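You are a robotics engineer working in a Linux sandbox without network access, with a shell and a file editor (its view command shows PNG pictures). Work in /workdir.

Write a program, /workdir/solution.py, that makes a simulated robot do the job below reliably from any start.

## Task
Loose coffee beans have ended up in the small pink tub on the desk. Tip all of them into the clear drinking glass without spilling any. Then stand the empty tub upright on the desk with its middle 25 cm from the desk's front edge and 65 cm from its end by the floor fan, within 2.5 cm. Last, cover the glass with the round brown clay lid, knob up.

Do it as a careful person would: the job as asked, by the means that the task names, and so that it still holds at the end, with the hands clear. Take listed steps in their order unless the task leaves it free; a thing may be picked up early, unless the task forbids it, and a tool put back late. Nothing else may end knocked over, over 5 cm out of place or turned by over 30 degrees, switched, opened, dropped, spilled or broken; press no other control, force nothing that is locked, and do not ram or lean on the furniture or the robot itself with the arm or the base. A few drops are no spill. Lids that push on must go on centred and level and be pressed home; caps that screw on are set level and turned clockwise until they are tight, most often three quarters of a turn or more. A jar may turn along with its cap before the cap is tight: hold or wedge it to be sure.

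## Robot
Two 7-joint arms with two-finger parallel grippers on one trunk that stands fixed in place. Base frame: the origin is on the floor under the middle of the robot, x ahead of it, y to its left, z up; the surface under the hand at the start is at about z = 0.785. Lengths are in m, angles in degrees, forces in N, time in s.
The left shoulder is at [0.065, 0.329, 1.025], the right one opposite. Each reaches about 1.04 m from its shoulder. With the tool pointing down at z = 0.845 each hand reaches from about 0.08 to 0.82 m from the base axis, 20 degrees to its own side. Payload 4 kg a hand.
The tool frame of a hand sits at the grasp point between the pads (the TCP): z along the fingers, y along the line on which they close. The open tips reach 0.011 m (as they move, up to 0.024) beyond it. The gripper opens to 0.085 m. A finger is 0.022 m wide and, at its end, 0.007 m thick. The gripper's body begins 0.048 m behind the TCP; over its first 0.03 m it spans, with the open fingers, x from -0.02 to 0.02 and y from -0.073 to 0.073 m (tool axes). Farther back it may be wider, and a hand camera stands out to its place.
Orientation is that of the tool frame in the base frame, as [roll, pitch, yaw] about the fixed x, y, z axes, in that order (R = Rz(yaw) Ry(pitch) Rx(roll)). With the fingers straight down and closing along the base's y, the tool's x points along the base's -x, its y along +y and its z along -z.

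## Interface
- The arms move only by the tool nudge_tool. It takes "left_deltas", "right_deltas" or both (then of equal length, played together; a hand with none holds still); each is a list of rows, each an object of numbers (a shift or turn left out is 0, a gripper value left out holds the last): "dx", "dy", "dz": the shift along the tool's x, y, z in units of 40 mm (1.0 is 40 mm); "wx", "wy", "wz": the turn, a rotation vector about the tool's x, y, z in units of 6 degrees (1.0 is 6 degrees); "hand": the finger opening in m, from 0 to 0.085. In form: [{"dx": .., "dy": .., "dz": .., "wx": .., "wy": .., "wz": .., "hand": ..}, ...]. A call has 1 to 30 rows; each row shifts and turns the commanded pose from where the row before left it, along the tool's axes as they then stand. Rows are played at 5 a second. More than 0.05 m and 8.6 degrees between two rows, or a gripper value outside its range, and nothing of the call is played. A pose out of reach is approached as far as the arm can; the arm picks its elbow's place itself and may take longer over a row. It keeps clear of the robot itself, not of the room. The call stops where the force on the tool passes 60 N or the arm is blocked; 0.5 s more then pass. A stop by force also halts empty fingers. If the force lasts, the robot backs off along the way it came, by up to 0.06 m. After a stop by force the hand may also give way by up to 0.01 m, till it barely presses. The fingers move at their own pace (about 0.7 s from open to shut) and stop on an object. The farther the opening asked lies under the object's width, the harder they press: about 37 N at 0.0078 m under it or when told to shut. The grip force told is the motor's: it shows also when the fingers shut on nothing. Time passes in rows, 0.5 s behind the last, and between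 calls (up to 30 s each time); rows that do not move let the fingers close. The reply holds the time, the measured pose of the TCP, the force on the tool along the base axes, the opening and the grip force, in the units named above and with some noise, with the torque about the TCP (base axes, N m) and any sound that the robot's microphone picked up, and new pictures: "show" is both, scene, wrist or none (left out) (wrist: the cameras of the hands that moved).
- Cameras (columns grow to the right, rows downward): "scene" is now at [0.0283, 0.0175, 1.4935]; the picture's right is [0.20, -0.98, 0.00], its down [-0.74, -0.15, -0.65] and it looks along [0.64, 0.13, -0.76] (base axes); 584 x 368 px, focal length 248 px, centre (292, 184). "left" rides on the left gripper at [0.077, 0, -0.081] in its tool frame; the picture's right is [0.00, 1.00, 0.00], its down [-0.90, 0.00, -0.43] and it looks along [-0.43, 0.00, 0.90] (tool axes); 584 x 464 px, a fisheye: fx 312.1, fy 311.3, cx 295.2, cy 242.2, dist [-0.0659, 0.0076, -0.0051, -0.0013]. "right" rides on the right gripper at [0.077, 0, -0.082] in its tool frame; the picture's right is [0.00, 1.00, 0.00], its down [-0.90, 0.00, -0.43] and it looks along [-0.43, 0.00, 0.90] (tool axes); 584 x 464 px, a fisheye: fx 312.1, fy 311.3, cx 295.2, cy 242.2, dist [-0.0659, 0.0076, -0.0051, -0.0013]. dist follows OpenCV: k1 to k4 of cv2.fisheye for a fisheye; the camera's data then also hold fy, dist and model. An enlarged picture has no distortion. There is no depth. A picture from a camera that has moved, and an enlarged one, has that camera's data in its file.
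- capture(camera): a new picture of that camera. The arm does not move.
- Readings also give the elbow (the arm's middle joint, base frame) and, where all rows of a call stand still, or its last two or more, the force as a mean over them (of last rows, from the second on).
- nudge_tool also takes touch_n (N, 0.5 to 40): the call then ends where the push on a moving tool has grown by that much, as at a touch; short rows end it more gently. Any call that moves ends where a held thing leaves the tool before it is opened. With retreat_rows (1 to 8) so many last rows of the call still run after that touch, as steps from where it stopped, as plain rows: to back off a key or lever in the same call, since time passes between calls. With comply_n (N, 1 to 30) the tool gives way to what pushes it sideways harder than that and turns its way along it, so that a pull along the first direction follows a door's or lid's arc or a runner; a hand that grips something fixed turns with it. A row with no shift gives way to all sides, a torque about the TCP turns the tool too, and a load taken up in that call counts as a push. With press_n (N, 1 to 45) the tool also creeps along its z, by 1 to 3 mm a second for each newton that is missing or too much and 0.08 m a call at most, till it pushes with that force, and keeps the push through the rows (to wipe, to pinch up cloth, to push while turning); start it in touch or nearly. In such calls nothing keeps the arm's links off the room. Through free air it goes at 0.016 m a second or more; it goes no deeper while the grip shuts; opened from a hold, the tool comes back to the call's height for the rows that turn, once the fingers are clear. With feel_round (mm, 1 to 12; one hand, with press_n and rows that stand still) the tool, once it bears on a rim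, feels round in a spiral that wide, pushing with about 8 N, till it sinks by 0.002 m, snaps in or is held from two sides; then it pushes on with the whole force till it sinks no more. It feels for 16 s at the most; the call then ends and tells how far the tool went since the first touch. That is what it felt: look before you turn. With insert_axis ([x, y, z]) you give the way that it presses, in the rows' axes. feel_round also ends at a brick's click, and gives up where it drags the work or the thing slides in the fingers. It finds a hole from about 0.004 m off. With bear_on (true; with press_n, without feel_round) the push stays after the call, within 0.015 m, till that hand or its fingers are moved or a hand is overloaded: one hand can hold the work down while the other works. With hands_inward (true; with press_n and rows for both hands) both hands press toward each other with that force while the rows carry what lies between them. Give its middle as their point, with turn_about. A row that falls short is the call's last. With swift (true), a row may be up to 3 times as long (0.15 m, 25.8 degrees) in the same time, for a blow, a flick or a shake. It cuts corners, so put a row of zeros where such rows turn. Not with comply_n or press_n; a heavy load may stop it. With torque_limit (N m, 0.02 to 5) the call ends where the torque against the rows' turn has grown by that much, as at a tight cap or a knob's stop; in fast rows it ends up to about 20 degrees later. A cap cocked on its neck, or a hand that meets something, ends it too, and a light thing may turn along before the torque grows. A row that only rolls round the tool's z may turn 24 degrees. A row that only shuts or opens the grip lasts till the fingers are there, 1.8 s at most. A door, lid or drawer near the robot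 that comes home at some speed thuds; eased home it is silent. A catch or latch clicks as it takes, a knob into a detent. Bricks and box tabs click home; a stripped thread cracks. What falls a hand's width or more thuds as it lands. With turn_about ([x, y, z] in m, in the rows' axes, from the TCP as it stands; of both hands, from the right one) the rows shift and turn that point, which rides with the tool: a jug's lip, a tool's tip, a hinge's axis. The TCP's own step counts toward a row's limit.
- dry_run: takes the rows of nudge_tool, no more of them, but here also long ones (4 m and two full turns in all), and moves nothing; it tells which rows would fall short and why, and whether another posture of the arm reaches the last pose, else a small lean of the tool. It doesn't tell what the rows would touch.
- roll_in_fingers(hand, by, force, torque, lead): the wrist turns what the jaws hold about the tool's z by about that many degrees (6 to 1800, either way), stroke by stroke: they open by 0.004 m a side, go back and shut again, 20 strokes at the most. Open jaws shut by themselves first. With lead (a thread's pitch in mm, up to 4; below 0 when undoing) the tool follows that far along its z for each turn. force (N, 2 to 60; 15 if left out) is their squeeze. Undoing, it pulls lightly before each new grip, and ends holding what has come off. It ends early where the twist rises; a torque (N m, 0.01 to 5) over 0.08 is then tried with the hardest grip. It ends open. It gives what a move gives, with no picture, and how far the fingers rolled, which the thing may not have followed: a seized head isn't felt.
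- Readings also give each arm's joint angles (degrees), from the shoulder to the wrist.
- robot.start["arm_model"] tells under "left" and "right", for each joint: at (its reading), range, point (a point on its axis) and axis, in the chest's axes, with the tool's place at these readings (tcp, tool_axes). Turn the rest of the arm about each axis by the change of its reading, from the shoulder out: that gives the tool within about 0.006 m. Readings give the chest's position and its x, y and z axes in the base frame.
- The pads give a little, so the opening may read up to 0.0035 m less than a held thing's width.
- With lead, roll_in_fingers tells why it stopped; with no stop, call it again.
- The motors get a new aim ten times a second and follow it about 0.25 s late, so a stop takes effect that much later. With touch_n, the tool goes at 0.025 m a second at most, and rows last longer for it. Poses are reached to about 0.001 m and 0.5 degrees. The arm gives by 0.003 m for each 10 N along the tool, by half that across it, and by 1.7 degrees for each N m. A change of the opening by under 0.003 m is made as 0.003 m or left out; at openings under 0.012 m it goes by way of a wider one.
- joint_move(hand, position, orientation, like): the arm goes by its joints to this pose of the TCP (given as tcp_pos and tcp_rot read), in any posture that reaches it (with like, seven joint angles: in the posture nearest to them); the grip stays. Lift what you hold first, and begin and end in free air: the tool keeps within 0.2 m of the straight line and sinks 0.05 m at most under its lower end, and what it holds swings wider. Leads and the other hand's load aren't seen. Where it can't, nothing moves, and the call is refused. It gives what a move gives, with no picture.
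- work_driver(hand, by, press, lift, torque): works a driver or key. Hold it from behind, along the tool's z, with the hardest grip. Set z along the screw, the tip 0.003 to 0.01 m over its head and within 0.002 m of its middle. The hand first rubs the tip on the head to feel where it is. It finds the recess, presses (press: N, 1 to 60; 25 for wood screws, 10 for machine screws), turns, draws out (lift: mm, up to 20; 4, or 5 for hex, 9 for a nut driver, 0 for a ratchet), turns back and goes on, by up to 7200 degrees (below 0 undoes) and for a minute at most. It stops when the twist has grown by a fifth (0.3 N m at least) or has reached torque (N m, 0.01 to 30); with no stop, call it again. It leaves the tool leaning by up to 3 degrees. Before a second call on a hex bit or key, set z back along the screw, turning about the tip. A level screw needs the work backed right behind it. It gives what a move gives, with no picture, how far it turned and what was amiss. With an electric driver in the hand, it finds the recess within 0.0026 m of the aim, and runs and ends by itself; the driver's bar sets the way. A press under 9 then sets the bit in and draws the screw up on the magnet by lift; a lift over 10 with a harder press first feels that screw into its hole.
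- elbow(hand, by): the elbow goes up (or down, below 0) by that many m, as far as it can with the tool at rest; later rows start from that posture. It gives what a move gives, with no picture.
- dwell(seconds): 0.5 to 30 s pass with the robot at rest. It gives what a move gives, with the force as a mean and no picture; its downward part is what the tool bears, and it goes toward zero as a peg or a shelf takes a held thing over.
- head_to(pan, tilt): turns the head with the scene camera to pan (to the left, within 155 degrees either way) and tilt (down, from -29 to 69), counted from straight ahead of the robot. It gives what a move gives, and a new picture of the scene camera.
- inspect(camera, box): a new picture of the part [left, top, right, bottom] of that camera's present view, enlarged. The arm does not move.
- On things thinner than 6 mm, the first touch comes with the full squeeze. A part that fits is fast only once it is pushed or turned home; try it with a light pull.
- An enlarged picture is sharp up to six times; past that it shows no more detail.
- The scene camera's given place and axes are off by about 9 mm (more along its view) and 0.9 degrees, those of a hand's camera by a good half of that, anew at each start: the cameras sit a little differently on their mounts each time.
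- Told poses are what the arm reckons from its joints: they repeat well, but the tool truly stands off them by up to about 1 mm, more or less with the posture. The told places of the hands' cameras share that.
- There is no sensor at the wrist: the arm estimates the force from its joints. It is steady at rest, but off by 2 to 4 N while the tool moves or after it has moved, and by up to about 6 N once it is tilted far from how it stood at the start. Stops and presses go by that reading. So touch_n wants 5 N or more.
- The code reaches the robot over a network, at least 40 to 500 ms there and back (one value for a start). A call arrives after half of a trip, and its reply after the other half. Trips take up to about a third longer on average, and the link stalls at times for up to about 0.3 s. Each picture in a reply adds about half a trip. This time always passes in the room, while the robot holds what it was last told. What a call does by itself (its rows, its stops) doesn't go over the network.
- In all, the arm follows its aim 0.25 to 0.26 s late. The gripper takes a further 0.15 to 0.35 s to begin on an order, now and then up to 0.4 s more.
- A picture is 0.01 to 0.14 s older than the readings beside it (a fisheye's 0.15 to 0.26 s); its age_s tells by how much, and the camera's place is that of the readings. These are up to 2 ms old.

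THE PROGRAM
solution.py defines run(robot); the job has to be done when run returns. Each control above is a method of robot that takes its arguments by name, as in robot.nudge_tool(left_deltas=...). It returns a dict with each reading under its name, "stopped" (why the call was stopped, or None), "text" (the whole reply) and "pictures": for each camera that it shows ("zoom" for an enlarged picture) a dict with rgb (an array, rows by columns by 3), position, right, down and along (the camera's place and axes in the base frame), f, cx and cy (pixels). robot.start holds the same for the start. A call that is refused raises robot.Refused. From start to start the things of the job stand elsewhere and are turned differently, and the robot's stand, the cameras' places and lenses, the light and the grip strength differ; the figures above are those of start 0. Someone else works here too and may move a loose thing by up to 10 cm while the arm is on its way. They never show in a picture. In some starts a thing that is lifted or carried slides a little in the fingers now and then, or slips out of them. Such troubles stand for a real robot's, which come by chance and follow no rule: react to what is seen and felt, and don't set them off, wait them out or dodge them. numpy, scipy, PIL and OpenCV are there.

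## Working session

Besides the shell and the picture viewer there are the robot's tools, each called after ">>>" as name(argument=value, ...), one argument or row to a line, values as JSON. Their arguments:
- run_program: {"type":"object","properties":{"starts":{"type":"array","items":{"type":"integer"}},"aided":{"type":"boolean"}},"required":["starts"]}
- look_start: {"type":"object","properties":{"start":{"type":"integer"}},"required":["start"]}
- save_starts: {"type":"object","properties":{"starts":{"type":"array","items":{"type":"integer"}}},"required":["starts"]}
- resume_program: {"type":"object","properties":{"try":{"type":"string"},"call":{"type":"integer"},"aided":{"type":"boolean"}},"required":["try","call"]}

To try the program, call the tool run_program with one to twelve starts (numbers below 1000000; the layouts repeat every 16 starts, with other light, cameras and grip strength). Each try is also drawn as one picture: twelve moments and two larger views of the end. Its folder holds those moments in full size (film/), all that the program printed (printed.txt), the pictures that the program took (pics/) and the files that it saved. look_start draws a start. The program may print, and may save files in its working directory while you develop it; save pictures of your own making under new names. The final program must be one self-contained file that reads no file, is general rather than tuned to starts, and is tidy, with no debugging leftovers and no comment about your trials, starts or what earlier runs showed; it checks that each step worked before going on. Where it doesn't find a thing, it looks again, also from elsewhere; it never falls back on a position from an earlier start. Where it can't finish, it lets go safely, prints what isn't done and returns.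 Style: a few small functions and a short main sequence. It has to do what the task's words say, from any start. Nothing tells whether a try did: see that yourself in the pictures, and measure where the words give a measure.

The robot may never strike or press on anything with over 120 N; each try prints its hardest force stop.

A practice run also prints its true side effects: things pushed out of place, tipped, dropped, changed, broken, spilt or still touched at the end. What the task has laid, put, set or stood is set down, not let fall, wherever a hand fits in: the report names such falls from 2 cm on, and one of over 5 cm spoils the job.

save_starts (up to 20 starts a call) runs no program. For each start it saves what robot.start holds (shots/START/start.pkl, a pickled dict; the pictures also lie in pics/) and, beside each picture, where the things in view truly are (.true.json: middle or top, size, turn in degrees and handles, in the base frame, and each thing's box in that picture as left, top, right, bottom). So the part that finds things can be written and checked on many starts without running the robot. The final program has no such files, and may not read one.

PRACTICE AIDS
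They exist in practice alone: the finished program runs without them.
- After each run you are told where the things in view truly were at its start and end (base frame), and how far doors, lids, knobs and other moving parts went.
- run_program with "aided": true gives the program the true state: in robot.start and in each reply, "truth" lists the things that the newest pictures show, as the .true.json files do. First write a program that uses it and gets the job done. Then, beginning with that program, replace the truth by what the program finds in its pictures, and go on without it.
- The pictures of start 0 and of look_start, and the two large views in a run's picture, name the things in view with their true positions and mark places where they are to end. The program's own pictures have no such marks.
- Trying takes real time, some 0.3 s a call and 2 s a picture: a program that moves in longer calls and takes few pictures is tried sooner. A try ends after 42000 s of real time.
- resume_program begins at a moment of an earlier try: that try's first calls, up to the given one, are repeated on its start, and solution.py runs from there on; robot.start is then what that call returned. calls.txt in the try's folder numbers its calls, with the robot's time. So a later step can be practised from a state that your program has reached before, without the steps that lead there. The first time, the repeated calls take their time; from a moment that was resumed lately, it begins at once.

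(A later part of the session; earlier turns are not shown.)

```bash
cd /workdir && ls && ls src dev && grep -n "0.003, 0, z" -n src/*.py && wc -l solution.py
```

```text
__pycache__
dev
pics
runs
shots
solution.py
src
start0
tab.py
dev:
beantest.py
build.sh
cal2.py
caleval.py
caltest.py
closeups.py
clutter.py
cover.py
crop.py
deskcheck.py
ed.py
errs.py
findeval.py
findtest.py
fing.py
fing2.py
ikcheck.py
inject_a.py
inject_b.py
kin.py
lampeval.py
layouts.py
lib.py
lid5.py
lidre.py
lidset.py
lidtrace.py
load2.py
load3.py
load4.py
loadeval.py
mont.py
mounts.pkl
newmounts.pkl
plantest.py
pourtest.py
probe.py
probe117.py
replay.py
resume.py
rough.py
rough2.py
seq117.py
shade.npy
sim.py
simdbg.py
slides.py
spy.py
survey.py
timeline.py
truemount.py
verify.py
why.py

src:
a_head.py
b_arm.py
c_view.py
c_view3_find.py
c_view4_cal.py
d_geom.py
e_hand.py
f_job.py
g_main.py
src/c_view3_find.py:235:                [(0, LID_RADIUS, LID_HEIGHT)], 2 * KNOB_RADIUS, [(0.003, 0, z, 4, 4, 4) for z in (0, 0.003)])
1114 solution.py
```

```bash
cd /workdir && cat solution.py | sed -n 1,420p
```

```text
"""Tip the beans from the pink tub into the glass, stand the tub on its spot, cover the glass.

One hand does the whole job. It calibrates its camera on the desk, finds the things by fitting
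their shapes to its pictures, and plans every move with a model of the arm.
Poses are 4 x 4 matrices in the base frame; lengths are in m, angles in degrees.
"""
import copy

import cv2
import numpy as np
from scipy.ndimage import gaussian_filter1d
from scipy.optimize import least_squares
from scipy.signal import fftconvolve
from scipy.spatial.transform import Rotation

DESK_Z = 0.785
SPOT = (0.25, 0.65)                    # the tub's spot: from the front edge, from the fan's end

TUB_HALF = np.array([0.06, 0.0425])    # a tub's pose is the middle of its rim, x along its length
TUB_HEIGHT, TUB_CORNER, TUB_WALL = 0.055, 0.01, 0.002
GLASS_HEIGHT, GLASS_RIM = 0.12, 0.033
LID_RADIUS, LID_EDGE, LID_HEIGHT = 0.041, 0.003, 0.03
KNOB_RADIUS, KNOB_Z = 0.0097, 0.026    # the knob at its widest
SPOUT_BACK = 0.004                     # how far short of the glass's middle the spout stays
LAST_TILT = 135
HEADINGS = range(-180, 180, 15)
STAND_OFF, LIFT = 0.07, 0.03           # the straight way to a grip, and the first lift

FINGER_TIP, FINGER_HALF = 0.024, 0.011
OPEN, OPEN_TIP = 0.04, 0.0195          # the opening of empty fingers, and how far their tips then reach
FINGER_BALLS = np.array([              # in the tool's frame: x, y, z, radius
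    [0, 0.018, 0.011, 0.015], [0, -0.018, 0.011, 0.015], [0, 0.022, -0.02, 0.022], [0, -0.022, -0.02, 0.022]])
HAND_BALLS = np.array([
    [0, 0.04, -0.06, 0.028], [0, -0.04, -0.06, 0.028], [0, 0, -0.09, 0.045], [0, 0, -0.135, 0.045],
    [-0.04, 0, -0.11, 0.026], [0.085, 0, -0.107, 0.024], [0.06, 0.028, -0.163, 0.027],
    [0.06, -0.028, -0.163, 0.027], [0, 0, -0.19, 0.045], [0, 0, -0.25, 0.045], [0, 0, -0.31, 0.055]])
ARM_RADIUS = 0.052
SHADE_BALLS = np.array([               # the lamp about its shade's middle, in the desk's axes
    [-0.047, -0.005, 0, 0.052], [0.02, -0.01, 0, 0.058], [0.06, 0.005, 0.04, 0.052],
    [-0.012, -0.025, -0.047, 0.032], [0.04, -0.035, -0.07, 0.033], [0.075, -0.015, -0.02, 0.035],
    [0.13, -0.02, 0, 0.03], [0.19, -0.02, -0.03, 0.03], [0.235, -0.02, -0.09, 0.03]])
SHADE_HEIGHT = 0.35
FLAT = 0.036                           # how high books and pens may lie anywhere on the desk
CLUTTER = 0.25                         # how high things may stand at its back
TRUNK = [0, 0, 0, 1.6, 0.08, 0]        # the robot's trunk as an obstacle
DEAR = 1000.0                          # the price of a grip that may lead nowhere
CELL = 0.0015                          # the grain of the maps of the desk


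class Setback(Exception):
    """A step went otherwise than planned and has to be tried anew."""


# ---------------------------------------------------------------- poses

def shift(x=0.0, y=0.0, z=0.0):
    pose = np.eye(4)
    pose[:3, 3] = x, y, z
    return pose


def turn(x=0.0, y=0.0, z=0.0):
    """The pose that turns by the rotation vector (x, y, z)."""
    pose = np.eye(4)
    pose[:3, :3] = Rotation.from_rotvec([x, y, z], degrees=True).as_matrix()
    return pose


def aim(heading, tilt):
    """The tool tilted from straight down toward a heading, with its camera on the upper side."""
    return turn(z=heading) @ turn(y=-tilt) @ turn(x=180)


def place(pose, points):
    return np.asarray(points) @ pose[:3, :3].T + pose[:3, 3]


def inverse(pose):
    return np.linalg.inv(pose)


def yaw_of(pose):
    return np.degrees(np.arctan2(pose[1, 0], pose[0, 0]))


def apart(a, b):
    """Distance and angle between two poses."""
    angle = Rotation.from_matrix(a[:3, :3].T @ b[:3, :3]).magnitude()
    return np.linalg.norm(a[:3, 3] - b[:3, 3]), np.degrees(angle)


def blend(a, b, shares):
    """The poses at these shares of the straight way from a to b."""
    shares = np.asarray(shares, float)[:, None]
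    spin = Rotation.from_matrix(a[:3, :3].T @ b[:3, :3]).as_rotvec()
    poses = np.tile(np.eye(4), (len(shares), 1, 1))
    poses[:, :3, :3] = a[:3, :3] @ Rotation.from_rotvec(shares * spin).as_matrix()
    poses[:, :3, 3] = a[:3, 3] + shares * (b[:3, 3] - a[:3, 3])
    return poses


def steps(keys, length, angle):
    """Poses along the keys, after the first, that lie at most length and angle apart."""
    legs = []
    for a, b in zip(keys, keys[1:]):
        far, turned = apart(a, b)
        count = int(max(far / length, turned / angle)) + 1
        legs.append(blend(a, b, np.arange(1, count + 1) / count))
    return np.concatenate(legs)


def circle(radius, z, count=48):
    angles = np.linspace(0, 2 * np.pi, count, endpoint=False)
    return np.c_[radius * np.cos(angles), radius * np.sin(angles), np.full(count, z)]


def tub_ring(z, spacing):
    """Points round the tub's wall at a height, in its own frame, and the way out at each."""
    half = TUB_HALF - TUB_CORNER
    centres, outward = [], []
    for quarter in range(4):
        a, b = half if quarter % 2 == 0 else half[::-1]
        ys = np.linspace(-b, b, int(2 * b / spacing) + 2)
        centres.append(place(turn(z=90 * quarter), [(a, y, z) for y in (*ys, b)]))
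        outward.append(place(turn(z=90 * quarter), [(1, 0, 0)] * len(ys) + [(0.5 ** 0.5, 0.5 ** 0.5, 0)]))
    centres, outward = np.concatenate(centres), np.concatenate(outward)
    return centres + TUB_CORNER * outward, outward


# ---------------------------------------------------------------- the arm's model and the planner

class Arm:
    """Kinematics of one arm, for many postures (rows of joint angles) at once."""

    def __init__(self, start, name):
        model = start["arm_model"][name]
        chest = shift(*start["chest position"])
        chest[:3, :3] = np.transpose(start["chest axes"])
        self.zero, self.limits = np.array(model["at"]), np.array(model["range"])
        self.points = place(chest, model["point"])
        self.axes = np.array(model["axis"]) @ chest[:3, :3].T
        self.axes /= np.linalg.norm(self.axes, axis=1, keepdims=True)
        self.tool = chest @ shift(*model["tcp"])
        self.tool[:3, :3] = chest[:3, :3] @ np.transpose(model["tool_axes"])
        self.shoulder = self.points[1]

    def forward(self, joints):
        """The tool's pose, and a point and the axis of each joint."""
        link = np.tile(np.eye(4), (len(joints), 1, 1))
        points, axes = [], []
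        for point, axis, angle in zip(self.points, self.axes, (joints - self.zero).T):
            points.append(link[:, :3, :3] @ point + link[:, :3, 3])
            axes.append(link[:, :3, :3] @ axis)
            move = np.tile(np.eye(4), (len(joints), 1, 1))
            move[:, :3, :3] = Rotation.from_rotvec(angle[:, None] * axis, degrees=True).as_matrix()
            move[:, :3, 3] = point - move[:, :3, :3] @ point
            link = link @ move
        return link @ self.tool, np.stack(points, 1), np.stack(axes, 1)

    def reach(self, joints, goals, rounds=3):
        """Least joint motion toward the goals: the postures, what they miss by, the joints' points."""
        for _ in range(rounds):
            tool, points, axes = self.forward(joints)
            spin = Rotation.from_matrix(goals[:, :3, :3] @ tool[:, :3, :3].swapaxes(1, 2)).as_rotvec()
            miss = np.c_[goals[:, :3, 3] - tool[:, :3, 3], 0.3 * spin]
            effect = np.concatenate([np.cross(axes, tool[:, None, :3, 3] - points), 0.3 * axes], 2)
            damped = effect.swapaxes(1, 2) @ effect + 3e-4 * np.eye(6)
            change = np.degrees(effect @ np.linalg.solve(damped, miss[..., None]))[..., 0]
            change /= np.maximum(1, np.abs(change).max(1, keepdims=True) / 20)
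            joints = np.clip(joints + change, self.limits[:, 0] + 3, self.limits[:, 1] - 3)
        return joints, np.linalg.norm(miss, axis=1), points

    def posture(self, pose):
        """Joint angles for a pose, with the elbow up and the wrist unwound."""
        x, y, _ = place(pose, HAND_BALLS[-1, :3]) - self.shoulder
        joints = np.array([[np.degrees(np.arctan2(y, x)) * self.axes[0, 2], 10, 0, 90, 0, 50, 0]])
        for _ in range(30):
            joints[:, 2] *= 0.5
            joints = self.reach(joints, pose[None])[0]
        return joints[0]


def post(pose, radius, height):
    """An upright cylinder on the desk as an obstacle: x, y, bottom, top, radius, rounding."""
    return [pose[0, 3], pose[1, 3], DESK_Z, DESK_Z + height, radius, 0.0]


def gap(centres, radii, obstacles):
    """For each set of balls, the least distance to the obstacles."""
    least = np.full(len(centres), np.inf)
    for x, y, bottom, top, radius, rounding in obstacles:
        side = np.hypot(centres[..., 0] - x, centres[..., 1] - y) - radius
        end = np.maximum(bottom - centres[..., 2], centres[..., 2] - top)
        far = np.hypot(np.maximum(side, 0), np.maximum(end, 0)) + np.minimum(np.maximum(side, end), 0)
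        least = np.minimum(least, (far - rounding - radii).min(1))
    return least


def clearance(tools, points, obstacles, load):
    """How far hand and arm stay from the obstacles and the desk's flat things, and how far the load."""
    def carried(balls):
        return balls[:, :3] @ tools[:, :3, :3].swapaxes(1, 2) + tools[:, None, :3, 3]

    shares = np.arange(0, 1, 1 / 6)[:, None]
    limbs = [points[:, [3]] + shares * (points[:, [end]] - points[:, [3]]) for end in (1, 5)]
    centres = np.concatenate([carried(HAND_BALLS)] + limbs, 1)
    radii = np.r_[HAND_BALLS[:, 3], np.full(2 * len(shares), ARM_RADIUS)]
    over_desk = 3 * ((centres[..., 2] - radii).min(1) - DESK_Z - FLAT)
    arm = np.minimum(gap(centres, radii, obstacles), gap(carried(FINGER_BALLS), FINGER_BALLS[:, 3], obstacles))
    held = gap(carried(load), 0.0, obstacles) if load is not None else np.ones(len(tools))
    return np.minimum(arm, over_desk), held


def rate(arm, joints, ways, tasks, obstacles, load, shunned=(), blind=False):
    """The cost of each way with the task that follows it, and the posture at its end.

    It is inf where the arm can't follow or would touch. What is shunned is an obstacle to the way
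    alone. If blind, what the way would touch is left out.
    """
    leads = [steps(way + task[:1], 0.03, 8) for way, task in zip(ways, tasks)]
    paths = [np.concatenate([lead, steps(task, 0.03, 8)]) if len(task) > 1 else lead
             for lead, task in zip(leads, tasks)]
    lengths, arrivals = np.array([len(path) for path in paths]), np.array([len(lead) - 1 for lead in leads])
    joints = np.tile(np.array(joints, float), (len(tasks), 1))
    at_first = clearance(ways[0][0][None], arm.forward(joints[:1])[1], [*obstacles, *shunned], load)
    need_arm, need_load = min(0.01, at_first[0][0] - 0.001), min(0.002, at_first[1][0] - 0.001)
    costs = np.zeros(len(tasks))
    for step in range(lengths.max()):
        live = np.flatnonzero((step < lengths) & np.isfinite(costs))
        if not len(live):
            break
        tools = np.array([paths[i][step] for i in live])
        after, miss, points = arm.reach(joints[live], tools)
        on_way = step < arrivals[live]
        free_arm, free_load = np.where(on_way, clearance(tools, points, [*obstacles, *shunned], load),
                                       clearance(tools, points, obstacles, load))
        watched = ~(on_way & blind)
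        spare = np.minimum(after - arm.limits[:, 0], arm.limits[:, 1] - after).min(1)
        cost = (np.linalg.norm(after - joints[live], axis=1) / 60
                + 3 * np.maximum(0, 1 - spare / 25) ** 2
                + np.maximum(0, 1 - (points[:, 3, 2] - arm.shoulder[2]) / 0.15) ** 2
                + watched * 4 * np.maximum(0, 1 - free_arm / 0.05) ** 2
                + watched * on_way * 4 * np.maximum(0, 1 - free_load / 0.03) ** 2)
        fails = (miss > 0.003) | (spare < 4) | watched & ((free_arm < need_arm) | (free_load < need_load))
        costs[live] += np.where(fails, np.inf, cost)
        joints[live] = after
    return costs, joints


def detour(start, end, shoulder, random):
    """Two random key poses between start and end, drawn toward the shoulder and not lower than both."""
    keys = blend(start, end, np.sort(random.uniform(0, 1, 2)))
    keys[:, :2, 3] += random.uniform(0, 0.7) ** 2 * (shoulder[:2] - keys[:, :2, 3])
    keys[:, :3, 3] += random.normal(0, random.uniform(0.02, 0.12), (2, 3))
    keys[:, 2, 3] = np.maximum(keys[:, 2, 3], min(start[2, 3], end[2, 3]))
    return list(keys)


def plan(arm, joints, start, tasks, obstacles, load, shunned, prices, random):
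    """The cheapest task (a list of key poses): its number and the keys that lead to its first pose.

    A detour should leave the arm in the posture that the straight way would.
    """
    prices = prices + np.zeros(len(tasks))
    costs, postures = rate(arm, joints, [[start]] * len(tasks), tasks, obstacles, load, blind=True)
    ranked = [i for i in np.argsort(prices + costs) if np.isfinite(costs[i])]
    for best, tries in ((4, 30), (12, 80)) if ranked else ():
        numbers = np.repeat(ranked[:best], tries)
        ways = [[start] + (detour(start, tasks[i][0], arm.shoulder, random) if k % tries else [])
                for k, i in enumerate(numbers)]
        costs, ends = rate(arm, joints, ways, [tasks[i] for i in numbers], obstacles, load, shunned)
        costs += prices[numbers] + np.linalg.norm(ends - postures[numbers], axis=1) / 10
        if np.isfinite(costs.min()):
            number = numbers[costs.argmin()]
            return number, ways[costs.argmin()][1:] + tasks[number][:1]
    raise Setback("there is no free way for the arm")


# ---------------------------------------------------------------- pictures

def blur(image, sigma):
    """A Gaussian blur that passes over nan and keeps it."""
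    known = np.isfinite(image)
    total = cv2.GaussianBlur(np.where(known, image, 0).astype(np.float32), (0, 0), sigma)
    weight = cv2.GaussianBlur(known.astype(np.float32), (0, 0), sigma)
    return np.where(known, total / np.maximum(weight, 1e-3), np.nan)


class View:
    """A picture as logarithms of redness, blueness and light (nan where hidden), with its camera."""

    def __init__(self, picture, tool=None, opening=0.0):
        self.pose = shift(*picture["position"])
        axes = np.c_[picture["right"], picture["down"], picture["along"]]
        self.pose[:3, :3] = Rotation.from_matrix(axes).as_matrix()
        self.tool, self.opening = tool, opening
        self.focal = np.array([picture["f"], picture.get("fy", picture["f"])])
        self.centre = np.array([picture["cx"], picture["cy"]]) - 0.5
        self.dist = picture.get("dist")
        smooth = cv2.GaussianBlur(picture["rgb"].astype(np.float32), (0, 0), 0.7)
        red, green, blue = np.log(smooth + 3).transpose(2, 0, 1)
        self.colour = np.dstack([red - green, blue - green, green])
        if self.dist is not None:
            rows, columns = np.indices(red.shape)
            self.colour[np.hypot(columns - self.centre[0], rows - self.centre[1]) > 0.93 * self.focal[0]] = np.nan

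    def corrected(self, mount=np.eye(4), wood=(0, 0), slack=0.001):
        """A copy with the camera's true place, colours counted from the wood's, and the fingers hidden."""
        view = copy.copy(self)
        view.pose, view.colour = self.pose @ mount, self.colour - np.float32([*wood, 0])
        inner = self.opening / 2
        sections = [(0.012, inner - 0.001, inner + 0.009, FINGER_TIP + 0.001),
                    (0.016, inner - 0.001, inner + 0.027, -0.024),
                    (0.02, 0, 0.066, -0.062)]
        for side in (1, -1):
            rings = [[(x * (half + slack), side * y, z + slack) for x in (1, -1) for y in (near - slack, far + slack)]
                     for half, near, far, z in sections]
            for a, b in zip(rings, rings[1:]):
                view.colour[view.cover(place(self.tool, a + b))] = np.nan
        return view

    def project(self, points):
        """Pixel coordinates of points."""
        local = (points - self.pose[:3, 3]) @ self.pose[:3, :3]
        off = np.maximum(np.hypot(local[..., 0], local[..., 1]), 1e-9)
        angle = np.minimum(np.arctan2(off, local[..., 2]), 1.3)
        radius = np.tan(angle) if self.dist is None else angle * np.polyval([*self.dist[::-1], 1], angle ** 2)
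        return local[..., :2] * (radius / off)[..., None] * self.focal + self.centre

    def at(self, grid):
        """Redness, blueness and light at a two-dimensional array of points."""
        pixels = self.project(grid).astype(np.float32)
        return cv2.remap(self.colour, pixels, None, cv2.INTER_LINEAR, borderValue=(np.nan,) * 4).transpose(2, 0, 1)

    def cover(self, points):
        """The pixels inside the outline round these points."""
        mask = np.zeros(self.colour.shape[:2], np.uint8)
        return cv2.fillConvexPoly(mask, cv2.convexHull(self.project(points).round().astype(np.int32)), 1) > 0


def ground(frame, xs, ys, z=0.0):
    """A grid of points at height z in a frame, for a map from straight above."""
    return place(frame, np.stack(np.broadcast_arrays(xs[:, None], ys[None, :], z), -1))


# ---------------------------------------------------------------- finding things

def pink(red, blue, light):
    return np.clip(blue + np.minimum(red + 0.03, 0), 0, 0.16)


def slope(values):
    """The fall of each row's values, per pixel."""
    return -np.gradient(gaussian_filter1d(values, 1.5, mode="nearest"), 0.5, axis=-1)


def wood_edge(red, blue, light):
    return slope(np.clip(red - np.nanmedian(red[:, :4]), -0.2, 0.03)) / 0.02


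def tub_edge(*colour):
    return slope(pink(*colour)) / 0.012


def lid_edge(red, blue, light):
    return np.hypot(slope(red - blue), 0.3 * slope(light)) / 0.01


def glass_edge(red, blue, light):
    pale = light - 2 * red
    narrow, left, right = (np.roll(gaussian_filter1d(pale, 1.5, mode="nearest"), by, 1) for by in (0, 7, -7))
    return (narrow - np.maximum(left, right)) / 0.04


def desk_shape(eye):
    front, end = np.arange(0.02, 1.0, 0.015), np.arange(0.02, 0.5, 0.008)
    points = [(0, y, 0) for y in front] + [(x, 0, 0) for x in end]
    return np.array(points), np.array([(-1, 0, 0)] * len(front) + [(0, -1, 0)] * len(end))


def tub_shape(eye):
    """The tub's outline as seen from eye: its rim, or its bottom where the wall faces the eye."""
    points, outward = tub_ring(0.0, 0.004)
    points[((eye - points) * outward).sum(1) > 0, 2] = -TUB_HEIGHT
    return points, outward


def glass_shape(eye):
    return circle(GLASS_RIM, GLASS_HEIGHT), circle(1, 0)


def lid_shape(eye):
    return circle(LID_RADIUS, LID_EDGE / 2 - KNOB_Z), circle(1, 0)


def edge_planes(view, pose, shape, edge, reach):
    """Seek an edge across each point of the outline.

    Gives the points that have one, the planes through it and the camera, and how many points are in sight.
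    """
    eye = view.pose[:3, 3]
    points, outward = shape(place(inverse(pose), eye))
    spots, outward = place(pose, points), outward @ pose[:3, :3].T
    grain = max(0.5 * np.median(np.linalg.norm(spots - eye, axis=1)) / view.focal[0], 0.0004)
    count = int(reach / grain) + 9
    offsets = np.arange(-count, count + 1) * grain
    along = np.cross(pose[:3, 2], outward)
    across = spots[:, None] + offsets[:, None] * outward[:, None]
    colour = np.mean([view.at(across + aside * along[:, None]) for aside in np.linspace(-0.002, 0.002, 5)], 0)
    strength = edge(*colour)[:, 7:-7]
    in_sight = np.isfinite(strength[:, count - 7])
    strength, offsets = np.nan_to_num(strength), offsets[7:-7]
    found = in_sight & (strength.max(1) > 1)
    spots += offsets[(strength * np.cos(offsets / offsets[-1])).argmax(1), None] * outward
    normals = np.cross(spots - eye, along)
    normals /= np.linalg.norm(normals, axis=1, keepdims=True)
    return points[found], normals[found], normals[found] @ eye, in_sight.sum(), len(points)


def fit(views, guess, shape, edge, spread, reach, pivot=np.eye(4)):
```

```bash
cd /workdir && cat solution.py | sed -n 420,780p
```

```text
def fit(views, guess, shape, edge, spread, reach, pivot=np.eye(4)):
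    """Fit a shape's outline to the views; spread is the doubt in three shifts and three turns of its pivot.

    Gives the pose, the share of the outline in sight that fits, and the share that is in sight.
    """
    def moved(x):
        return guess @ pivot @ shift(*(x * spread)[:3]) @ turn(*(x * spread)[3:]) @ inverse(pivot)

    def misses(x):
        return (place(moved(x), points) * normals).sum(1) - levels

    x = np.zeros(6)
    for width in (reach, reach / 2, 0.003):
        *found, in_sight, total = zip(*[edge_planes(view, moved(x), shape, edge, width) for view in views])
        points, normals, levels = map(np.concatenate, found)
        loss = "soft_l1" if width == reach else "cauchy"
        x = least_squares(lambda x: np.r_[4 * misses(x) / width, 0.5 * x], x, loss=loss).x
    return moved(x), np.sum(np.abs(misses(x)) < 0.0018) / max(sum(in_sight), 1), sum(in_sight) / sum(total)


def strongest_line(spots, slopes, angles):
    """The straight line with the greatest rise across it: its normal's angle and its distance."""
    lines = []
    for angle in angles:
        normal = turn(z=angle)[:2, 0]
        across = slopes @ normal
        votes = np.tanh(across / 0.02) * (np.abs(across) > 0.9 * np.linalg.norm(slopes, axis=1))
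        tally = np.bincount(((spots @ normal + 3) / 0.005).astype(int), votes)
        tally = gaussian_filter1d(tally, 2)
        lines.append((tally.max(), angle, (tally.argmax() + 0.5) * 0.005 - 3))
    return max(lines)[1:]


def rough_desk(views):
    """The desk's frame from its red wood: the origin at the front corner by the fan, x inward, y along."""
    grid = ground(shift(z=DESK_Z), np.arange(-0.3, 1.2, 0.004), np.arange(-1.1, 1.1, 0.004))
    reds = np.array([blur(view.at(grid)[0], 1.2) for view in views])
    slopes = np.stack(np.gradient(reds, axis=(1, 2)), -1)
    steep = np.nan_to_num(np.linalg.norm(slopes, axis=-1)) > 0.012
    spots = np.array([grid[..., :2]] * len(views))
    yaw, front = strongest_line(spots[steep], slopes[steep], range(-80, 81))
    depth, along = np.moveaxis(spots @ turn(z=yaw)[:2, :2] - (front, 0), -1, 0)
    strip = (depth > 0.03) & (depth < 0.2) & np.isfinite(reds)
    levels = np.array([np.percentile(np.r_[red[inside], 0], 80) for red, inside in zip(reds, strip)])
    wood = strip & (reds > levels[:, None, None] - 0.06)
    near = steep & (depth > 0) & (depth < 0.4) & (along < np.percentile(along[wood], 1) + 0.03)
    return turn(z=yaw) @ shift(front, strongest_line(spots[near], slopes[near], [yaw + 90])[1], DESK_Z)


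def find_lamp(view, desk):
    """Balls round the blue lamp that hangs over the desk, as obstacles."""
    grid = ground(desk, np.arange(0.1, 0.8, 0.003), np.arange(0, 1.3, 0.003), SHADE_HEIGHT)
    red, blue, _ = np.nan_to_num(view.colour).transpose(2, 0, 1)
    _, _, stats, middles = cv2.connectedComponentsWithStats(((blue > 0.16) & (red < -0.38)).astype(np.uint8))
    if len(stats) < 2 or stats[1:, cv2.CC_STAT_AREA].max() < 1000:
        return []
    off = np.linalg.norm(view.project(grid) - middles[1 + stats[1:, cv2.CC_STAT_AREA].argmax()], axis=2)
    shade = shift(*grid.reshape(-1, 3)[off.argmin()]) @ turn(z=yaw_of(desk))
    return [[x, y, z, z, 0, radius] for (x, y, z), radius in zip(place(shade, SHADE_BALLS[:, :3]), SHADE_BALLS[:, 3])]


def ring_mean(image, inner, outer):
    """For each cell of a map, the mean over the ring round it."""
    cells = np.arange(-40, 41) * CELL
    radius = np.hypot(cells[:, None], cells[None, :])
    ring = ((radius >= inner) & (radius < outer)).astype(np.float32)
    return cv2.filter2D(np.nan_to_num(image).astype(np.float32), -1, ring / ring.sum(), borderType=cv2.BORDER_CONSTANT)


def tub_signs(*colour):
    return ring_mean(pink(*colour) / 0.16, 0, 0.06)


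def glass_signs(red, blue, light):
    pale = light - 2 * red
    ridges = np.tanh((blur(pale, 0.7) - blur(pale, 2.5)) / 0.05)
    rings = [ring_mean(ridges, GLASS_RIM + off - 0.001, GLASS_RIM + off + 0.001) for off in (0, -0.004, 0.004)]
    return (rings[0] - np.maximum(rings[1], rings[2])) / 1.3


def lid_signs(red, blue, light):
    """Votes for the middle of a disc of the lid's size that is browner than the wood round it."""
    down, across = np.nan_to_num(np.gradient(blur(red - blue, 1.5)))
    weight, way = np.tanh(np.hypot(down, across) / 0.008), np.arctan2(across, down)
    cells = np.arange(-40, 41) * CELL
    ring = np.abs(np.hypot(cells[:, None], cells[None, :]) - LID_RADIUS) < 0.002
    inward = np.arctan2(cells[None, :], cells[:, None])
    votes = np.mean([fftconvolve(weight * np.exp(1j * k * way), ring * np.exp(-1j * k * inward), "same").real
                     for k in (1, 2, 3, 4)], 0) / ring.sum()
    red, blue = blur(red, 1.5), blur(blue, 1.5)
    odd = (np.abs(red - 0.07) > 0.2) | (np.abs(blue + 0.06) > 0.2)
    brown = np.clip(red - blue, -0.05, 0.25)
    lead = ring_mean(brown, 0.01, LID_RADIUS - 0.005) - ring_mean(brown, LID_RADIUS + 0.009, LID_RADIUS + 0.018)
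    return votes * np.clip(lead / 0.1, 0, 1) * (1 - ring_mean(odd, 0, LID_RADIUS + 0.015)) ** 2


class Thing:
    """A loose thing: how it looks, how much room it takes, and where it is thought to stand."""

    def __init__(self, name, signs, map_z, pose_z, shape, edge, body, posts, width=0.0, play=()):
        self.name, self.signs, self.map_z, self.pose_z = name, signs, map_z, pose_z
        self.shape, self.edge, self.body, self.posts = shape, edge, body, posts
        self.width, self.play = width, play      # between the pads: its width, and how it can shift and turn
        self.turns = name == "tub"
        self.pose, self.missing = None, True

    def floor(self):
        """The height over the desk at which it stands."""
        return 0.0 if self.pose is None else round(self.pose[2, 3] - self.pose_z - DESK_Z, 3)

    def obstacles(self):
        return [post(self.pose @ shift(x), radius, self.floor() + height) for x, radius, height in self.posts]

    def match(self, view, guess, reach):
        """The fit from a guess, which counts for nothing if the view grazes the outline."""
        pose, fits, in_sight = fit([view], guess, self.shape, self.edge, [0.02, 0.02, 0, 0, 0, 20 * self.turns], reach)
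        ray = view.pose[:3, 3] - place(pose, [0, 0, self.map_z - self.pose_z])
        return pose, fits * (ray[2] > 0.4 * np.linalg.norm(ray)), in_sight

    def guesses(self, view, desk):
        """Poses at the places on the desk that look most like it, with how much they do."""
        xs, ys, last_yaw = np.arange(-0.05, 0.62, CELL), np.arange(-0.05, 1.3, CELL), 0.0
        if self.pose is not None:
            last = inverse(desk) @ self.pose
            (x, y), last_yaw = last[:2, 3], yaw_of(last)
            xs, ys = x + np.arange(-0.2, 0.2, CELL), y + np.arange(-0.2, 0.2, CELL)
        for floor in {self.floor(), 0.0}:
            signs = self.signs(*view.at(ground(desk, xs, ys, floor + self.map_z)))
            peaks = np.argwhere((signs == cv2.dilate(signs, np.ones((41, 41), np.uint8))) & (signs > 0.25))
            for row, column in sorted(peaks.tolist(), key=lambda peak: -signs[tuple(peak)])[:2]:
                for yaw in (0, 45, -45, 90) if self.turns else (0,):
                    yield (desk @ shift(xs[row], ys[column], floor + self.pose_z) @ turn(z=last_yaw + yaw),
                           signs[row, column])

    def find(self, view, desk):
        """Its pose and how well it is seen, or None and 0. The less is known, the better it has to be seen."""
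        best, score = None, 0.32
        if self.pose is not None:
            pose, fits, in_sight = self.match(view, self.pose, 0.008)
            if fits > 0.75 and in_sight > 0.35:
                return pose, fits * in_sight
            score = 0.0
        for guess, likeness in self.guesses(view, desk):
            pose, fits, in_sight = self.match(view, guess, 0.025 if self.turns else 0.006)
            if self.turns and 0.3 < fits < 0.9:
                pose, fits, in_sight = self.match(view, pose, 0.02)
            if fits > 0.68 and in_sight > 0.3 and fits * in_sight * likeness > score:
                best, score = pose, fits * in_sight * likeness
        return best, score * (best is not None)


def loose_things():
    tub = Thing("tub", tub_signs, 0.04, TUB_HEIGHT, tub_shape, tub_edge,
                np.array([(x * TUB_HALF[0], y * TUB_HALF[1], z) for x in np.linspace(-1, 1, 7)
                          for y in np.linspace(-1, 1, 5) for z in (0, -TUB_HEIGHT) if 1 in (abs(x), abs(y))]),
                [(x, 0.052, TUB_HEIGHT) for x in (-0.024, 0.024)], 0.003, [(0.005, 0.001, 0.005, 0, 4, 0)])
    glass = Thing("glass", glass_signs, GLASS_HEIGHT, 0.0, glass_shape, glass_edge,
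                  circle(GLASS_RIM, GLASS_HEIGHT), [(0, GLASS_RIM + 0.002, GLASS_HEIGHT)])
    lid = Thing("lid", lid_signs, 0.002, KNOB_Z, lid_shape, lid_edge,
                np.concatenate([circle(LID_RADIUS, -KNOB_Z, 24), circle(KNOB_RADIUS, 0.004, 6)]),
                [(0, LID_RADIUS, LID_HEIGHT)], 2 * KNOB_RADIUS, [(0.003, 0, z, 4, 4, 4) for z in (0, 0.003)])
    return tub, glass, lid


# ---------------------------------------------------------------- calibrating the hand's camera

def matched_rays(views, desk):
    """Marks on the desk that two views share: the views' numbers and both rays in camera axes."""
    grid = ground(desk, np.arange(0, 0.7, 0.0015), np.arange(0, 1.5, 0.0015), 0.008)
    flats, masks = [], []
    for view in views:
        grey = view.at(grid)[2]
        flats.append(np.nan_to_num(128 + 150 * (grey - blur(grey, 10)), nan=128).clip(0, 255).astype(np.uint8))
        masks.append(cv2.erode(np.isfinite(grey).astype(np.uint8), np.ones((15, 15), np.uint8)))
    numbers, rays = [], []
    for i in range(len(views)):
        for j in range(i):
            here = cv2.goodFeaturesToTrack(flats[i], 150, 0.03, 8, mask=masks[i] & masks[j], blockSize=7)
            if here is None:
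                continue
            there = cv2.calcOpticalFlowPyrLK(flats[i], flats[j], here, None, winSize=(17, 17), maxLevel=3)[0]
            back = cv2.calcOpticalFlowPyrLK(flats[j], flats[i], there, None, winSize=(17, 17), maxLevel=3)[0]
            for a, b, c in zip(here[:, 0], there[:, 0], back[:, 0]):
                patches = [cv2.getRectSubPix(flats[k], (17, 17), tuple(p.tolist())) for k, p in ((i, a), (j, b))]
                if np.linalg.norm(a - c) < 0.5 and cv2.matchTemplate(*patches, cv2.TM_CCOEFF_NORMED)[0, 0] > 0.8:
                    spots = place(desk, [[*(0.0015 * p[::-1]), 0.008] for p in (a, b)])
                    numbers.append((i, j))
                    rays.append([place(inverse(views[k].pose), s) for k, s in zip((i, j), spots)])
    return np.array(numbers), np.array(rays)


def ray_misses(cameras, rays):
    """By what angle each pair of rays fails to meet."""
    ways = (cameras[..., :3, :3] @ rays[..., None])[..., 0]
    ways /= np.linalg.norm(ways, axis=2, keepdims=True)
    normal = np.cross(cameras[:, 1, :3, 3] - cameras[:, 0, :3, 3], ways[:, 0] + ways[:, 1])
    return np.degrees(((ways[:, 0] - ways[:, 1]) * normal).sum(1) / np.linalg.norm(normal, axis=1))


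def finger_shape(eye):
    """Edges of the open fingers and the way into them, in the tool's frame turned a quarter about y."""
    edges = [((0.012, 0, -FINGER_HALF), (-0.018, 0, -FINGER_HALF), (0, 1, 0)),
             ((-OPEN_TIP, 0.001, FINGER_HALF), (-OPEN_TIP, 0.006, FINGER_HALF), (1, 0, 0)),
             ((-0.012, 0.007, FINGER_HALF), (-0.018, 0.007, FINGER_HALF), (0, -1, 0))]
    points = np.concatenate([np.linspace(a, b, 8) for a, b, _ in edges]) + (0, OPEN / 2, 0)
    inward = np.repeat([way for _, _, way in edges], 8, 0)
    return np.r_[points, points * (1, -1, 1)], np.r_[inward, inward * (1, -1, 1)]


def calibrate(views, desk):
    """The correction to the camera's told place: its shift from the fingers, its turn from marks on the desk."""
    numbers, rays = matched_rays([view.corrected(slack=0.008) for view in views], desk)
    if len(numbers) < 30:
        raise Setback("the desk shows too few marks to calibrate the camera")
    told = np.array([view.pose for view in views])[numbers]
    camera = inverse(views[0].tool) @ views[0].pose
    riding, mount = [copy.copy(view) for view in views], np.eye(4)
    for doubt in (0.5, 0.2, 0.07):
        for view in riding:
            view.pose = camera @ mount
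        fingers, fits, _ = fit(riding, turn(y=90), finger_shape, wood_edge, [0.01, 0.01, 0.01, 0, 0, 0], 0.012)
        mount = inverse(camera) @ shift(*-fingers[:3, 3]) @ camera @ mount
        mount = mount @ turn(*least_squares(lambda x: ray_misses(told @ mount @ turn(*x), rays),
                                            np.zeros(3), loss="cauchy", f_scale=doubt).x)
    if fits < 0.4:
        raise Setback("the fingers are not to be seen")
    return mount


# ---------------------------------------------------------------- how the things are held and moved

def tub_grips():
    """In the tub's frame, tool poses that pinch one of its walls, the tool leaning along that wall."""
    return [turn(z=90 * quarter) @ shift(-0.005, side * (TUB_HALF[1 - quarter % 2] - TUB_WALL / 2), tilt / 5000 - 0.012)
            @ aim(0, tilt) for quarter in range(4) for side in (1, -1) for tilt in (30, 40, 50, 60)]


def knob_grip(heading, tilt):
    """In the lid's frame, the tool's pose that holds the knob with the fingertips just off the lid's slope."""
    return (turn(z=heading) @ shift(tilt / 6000 - 0.011, 0, -0.0085) @ aim(0, tilt)
            @ shift(FINGER_HALF, 0, -FINGER_TIP))


def landings(thing, held, sites):
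    """Ways to set a held thing down: the poses in which it would stand at the sites, and the tool's key poses.

    Before a raised site the hand stops short, so that its camera can see the site.
    """
    poses = [site @ shift(z=thing.pose_z) @ turn(z=yaw) for site in sites for yaw in HEADINGS]
    tasks, back = [], 0.09 * (sites[0][2, 3] > DESK_Z + FLAT)
    for tool in np.array(poses) @ inverse(held):
        way = tool[:2, 2] + tool[:2, 0]
        short = shift(*-back * way / np.linalg.norm(way), LIFT)
        tasks.append([short @ tool, shift(z=LIFT) @ tool, tool, tool @ shift(z=-STAND_OFF)])
    return poses, tasks


def spout_of(held):
    """In the tool's frame, the tub's corner that lies farthest from the hand; x points out of it."""
    tool = inverse(held)
    signs = np.sign(0.1 * tool[:2, 2] - tool[:2, 3])
    return held @ shift(*(signs * TUB_HALF)) @ turn(z=np.degrees(np.arctan2(signs[1], signs[0])))


def pour_poses(glass, held, heading, swing, tilts):
    """The tool's poses for the tub tipped toward a heading, all of it above the glass's rim.

    The spout starts beside the glass and is over its mouth long before the beans run.
    Meanwhile the tub swings round the glass, so that the arm can follow.
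    """
    poses, tool = [], inverse(spout_of(held))
    for tilt in tilts:
        back = np.interp(tilt, [0, 50], [0.11, SPOUT_BACK])
        over = max(TUB_HEIGHT * np.cos(np.radians(tilt)), 0) + np.interp(tilt, [50, 90, 105], [0.016, 0.009, 0.003])
        poses.append(shift(*glass[:3, 3]) @ turn(z=heading + swing * min(tilt / 90, 1))
                     @ shift(-back, 0, GLASS_HEIGHT + over) @ turn(y=tilt) @ tool)
    return poses


def pours(glass, held):
    """Ways to pour: their headings and swings, and their key poses."""
    side = np.sign(inverse(spout_of(held))[1, 2])
    styles = [(heading, side * swing) for heading in HEADINGS for swing in (20, -20, -60, -100, -140)]
    return styles, [pour_poses(glass, held, *style, np.linspace(0, LAST_TILT, 10)) for style in styles]


# ---------------------------------------------------------------- the hand

class Hand:
    """One arm with its gripper and camera."""

    def __init__(self, robot, name):
        self.robot, self.name = robot, name
        self.arm = Arm(robot.start, name)
        self.trail = []                          # the key poses of the way back
        self.read(robot.start)

    def read(self, reply):
        self.pose = shift(*reply[self.name + "_tcp_pos"])
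        self.pose[:3, :3] = Rotation.from_euler("xyz", reply[self.name + "_tcp_rot"], degrees=True).as_matrix()
        self.joints = np.array(reply[self.name + "_joint angles"])
        self.opening = reply[self.name + "_gripper_width"]
        return reply

    def play(self, rows, **options):
        return self.read(self.robot.nudge_tool(**{self.name + "_deltas": rows}, **options))

    def feel(self, keys, length=0.025, angle=6.0, **options):
        """Go straight from key pose to key pose. Tells why it was stopped, or None."""
        poses = np.concatenate([self.pose[None], steps([self.pose, *keys], length, angle)])
        deltas = inverse(poses[:-1]) @ poses[1:]
        spins = Rotation.from_matrix(deltas[:, :3, :3]).as_rotvec(degrees=True)
        rows = [dict(zip(("dx", "dy", "dz", "wx", "wy", "wz"), row))
                for row in np.c_[deltas[:, :3, 3] / 0.04, spins / 6].tolist()]
        self.trail.append(self.pose)
        for first in range(0, len(rows), 30):
            stopped = self.play(rows[first:first + 30], **options)["stopped"]
            if stopped:
                return stopped
        self.trail += keys[:-1]
        return None

    def move(self, keys, **options):
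        """Like feel, but it has to arrive."""
        stopped = self.feel(keys, **options)
        far, turned = apart(self.pose, keys[-1])
        if stopped or far > 0.008 or turned > 3:
            raise Setback(f"the hand did not arrive ({stopped or 'it fell short'})")

    def retrace(self):
        """Go back the way that it came."""
        if self.trail:
            self.feel(self.trail[::-1], length=0.015)
        self.trail = []

    def grip(self, opening):
        self.play([{"hand": opening}] * 2)

    def swing_to(self, pose, like=None):
        """Go through free air to a pose: by the joints, or else straight."""
        joints = self.arm.posture(pose) if like is None else like
        angles = Rotation.from_matrix(pose[:3, :3]).as_euler("xyz", degrees=True)
        try:
            self.read(self.robot.joint_move(hand=self.name, position=pose[:3, 3].tolist(),
                                            orientation=angles.tolist(), like=joints.tolist()))
        except self.robot.Refused:
            self.feel([pose])
        self.trail = []

    def look(self):
        """A view from the hand at rest."""
        return View(self.play([{"dx": 0.0}], show="wrist")["pictures"][self.name], self.pose, self.opening)


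# ---------------------------------------------------------------- what is known, and moves that use it

class Job:
    """The working hand, what it holds and what it knows of the desk."""

    def __init__(self, robot):
        hands = [Hand(robot, name) for name in ("left", "right")]
```

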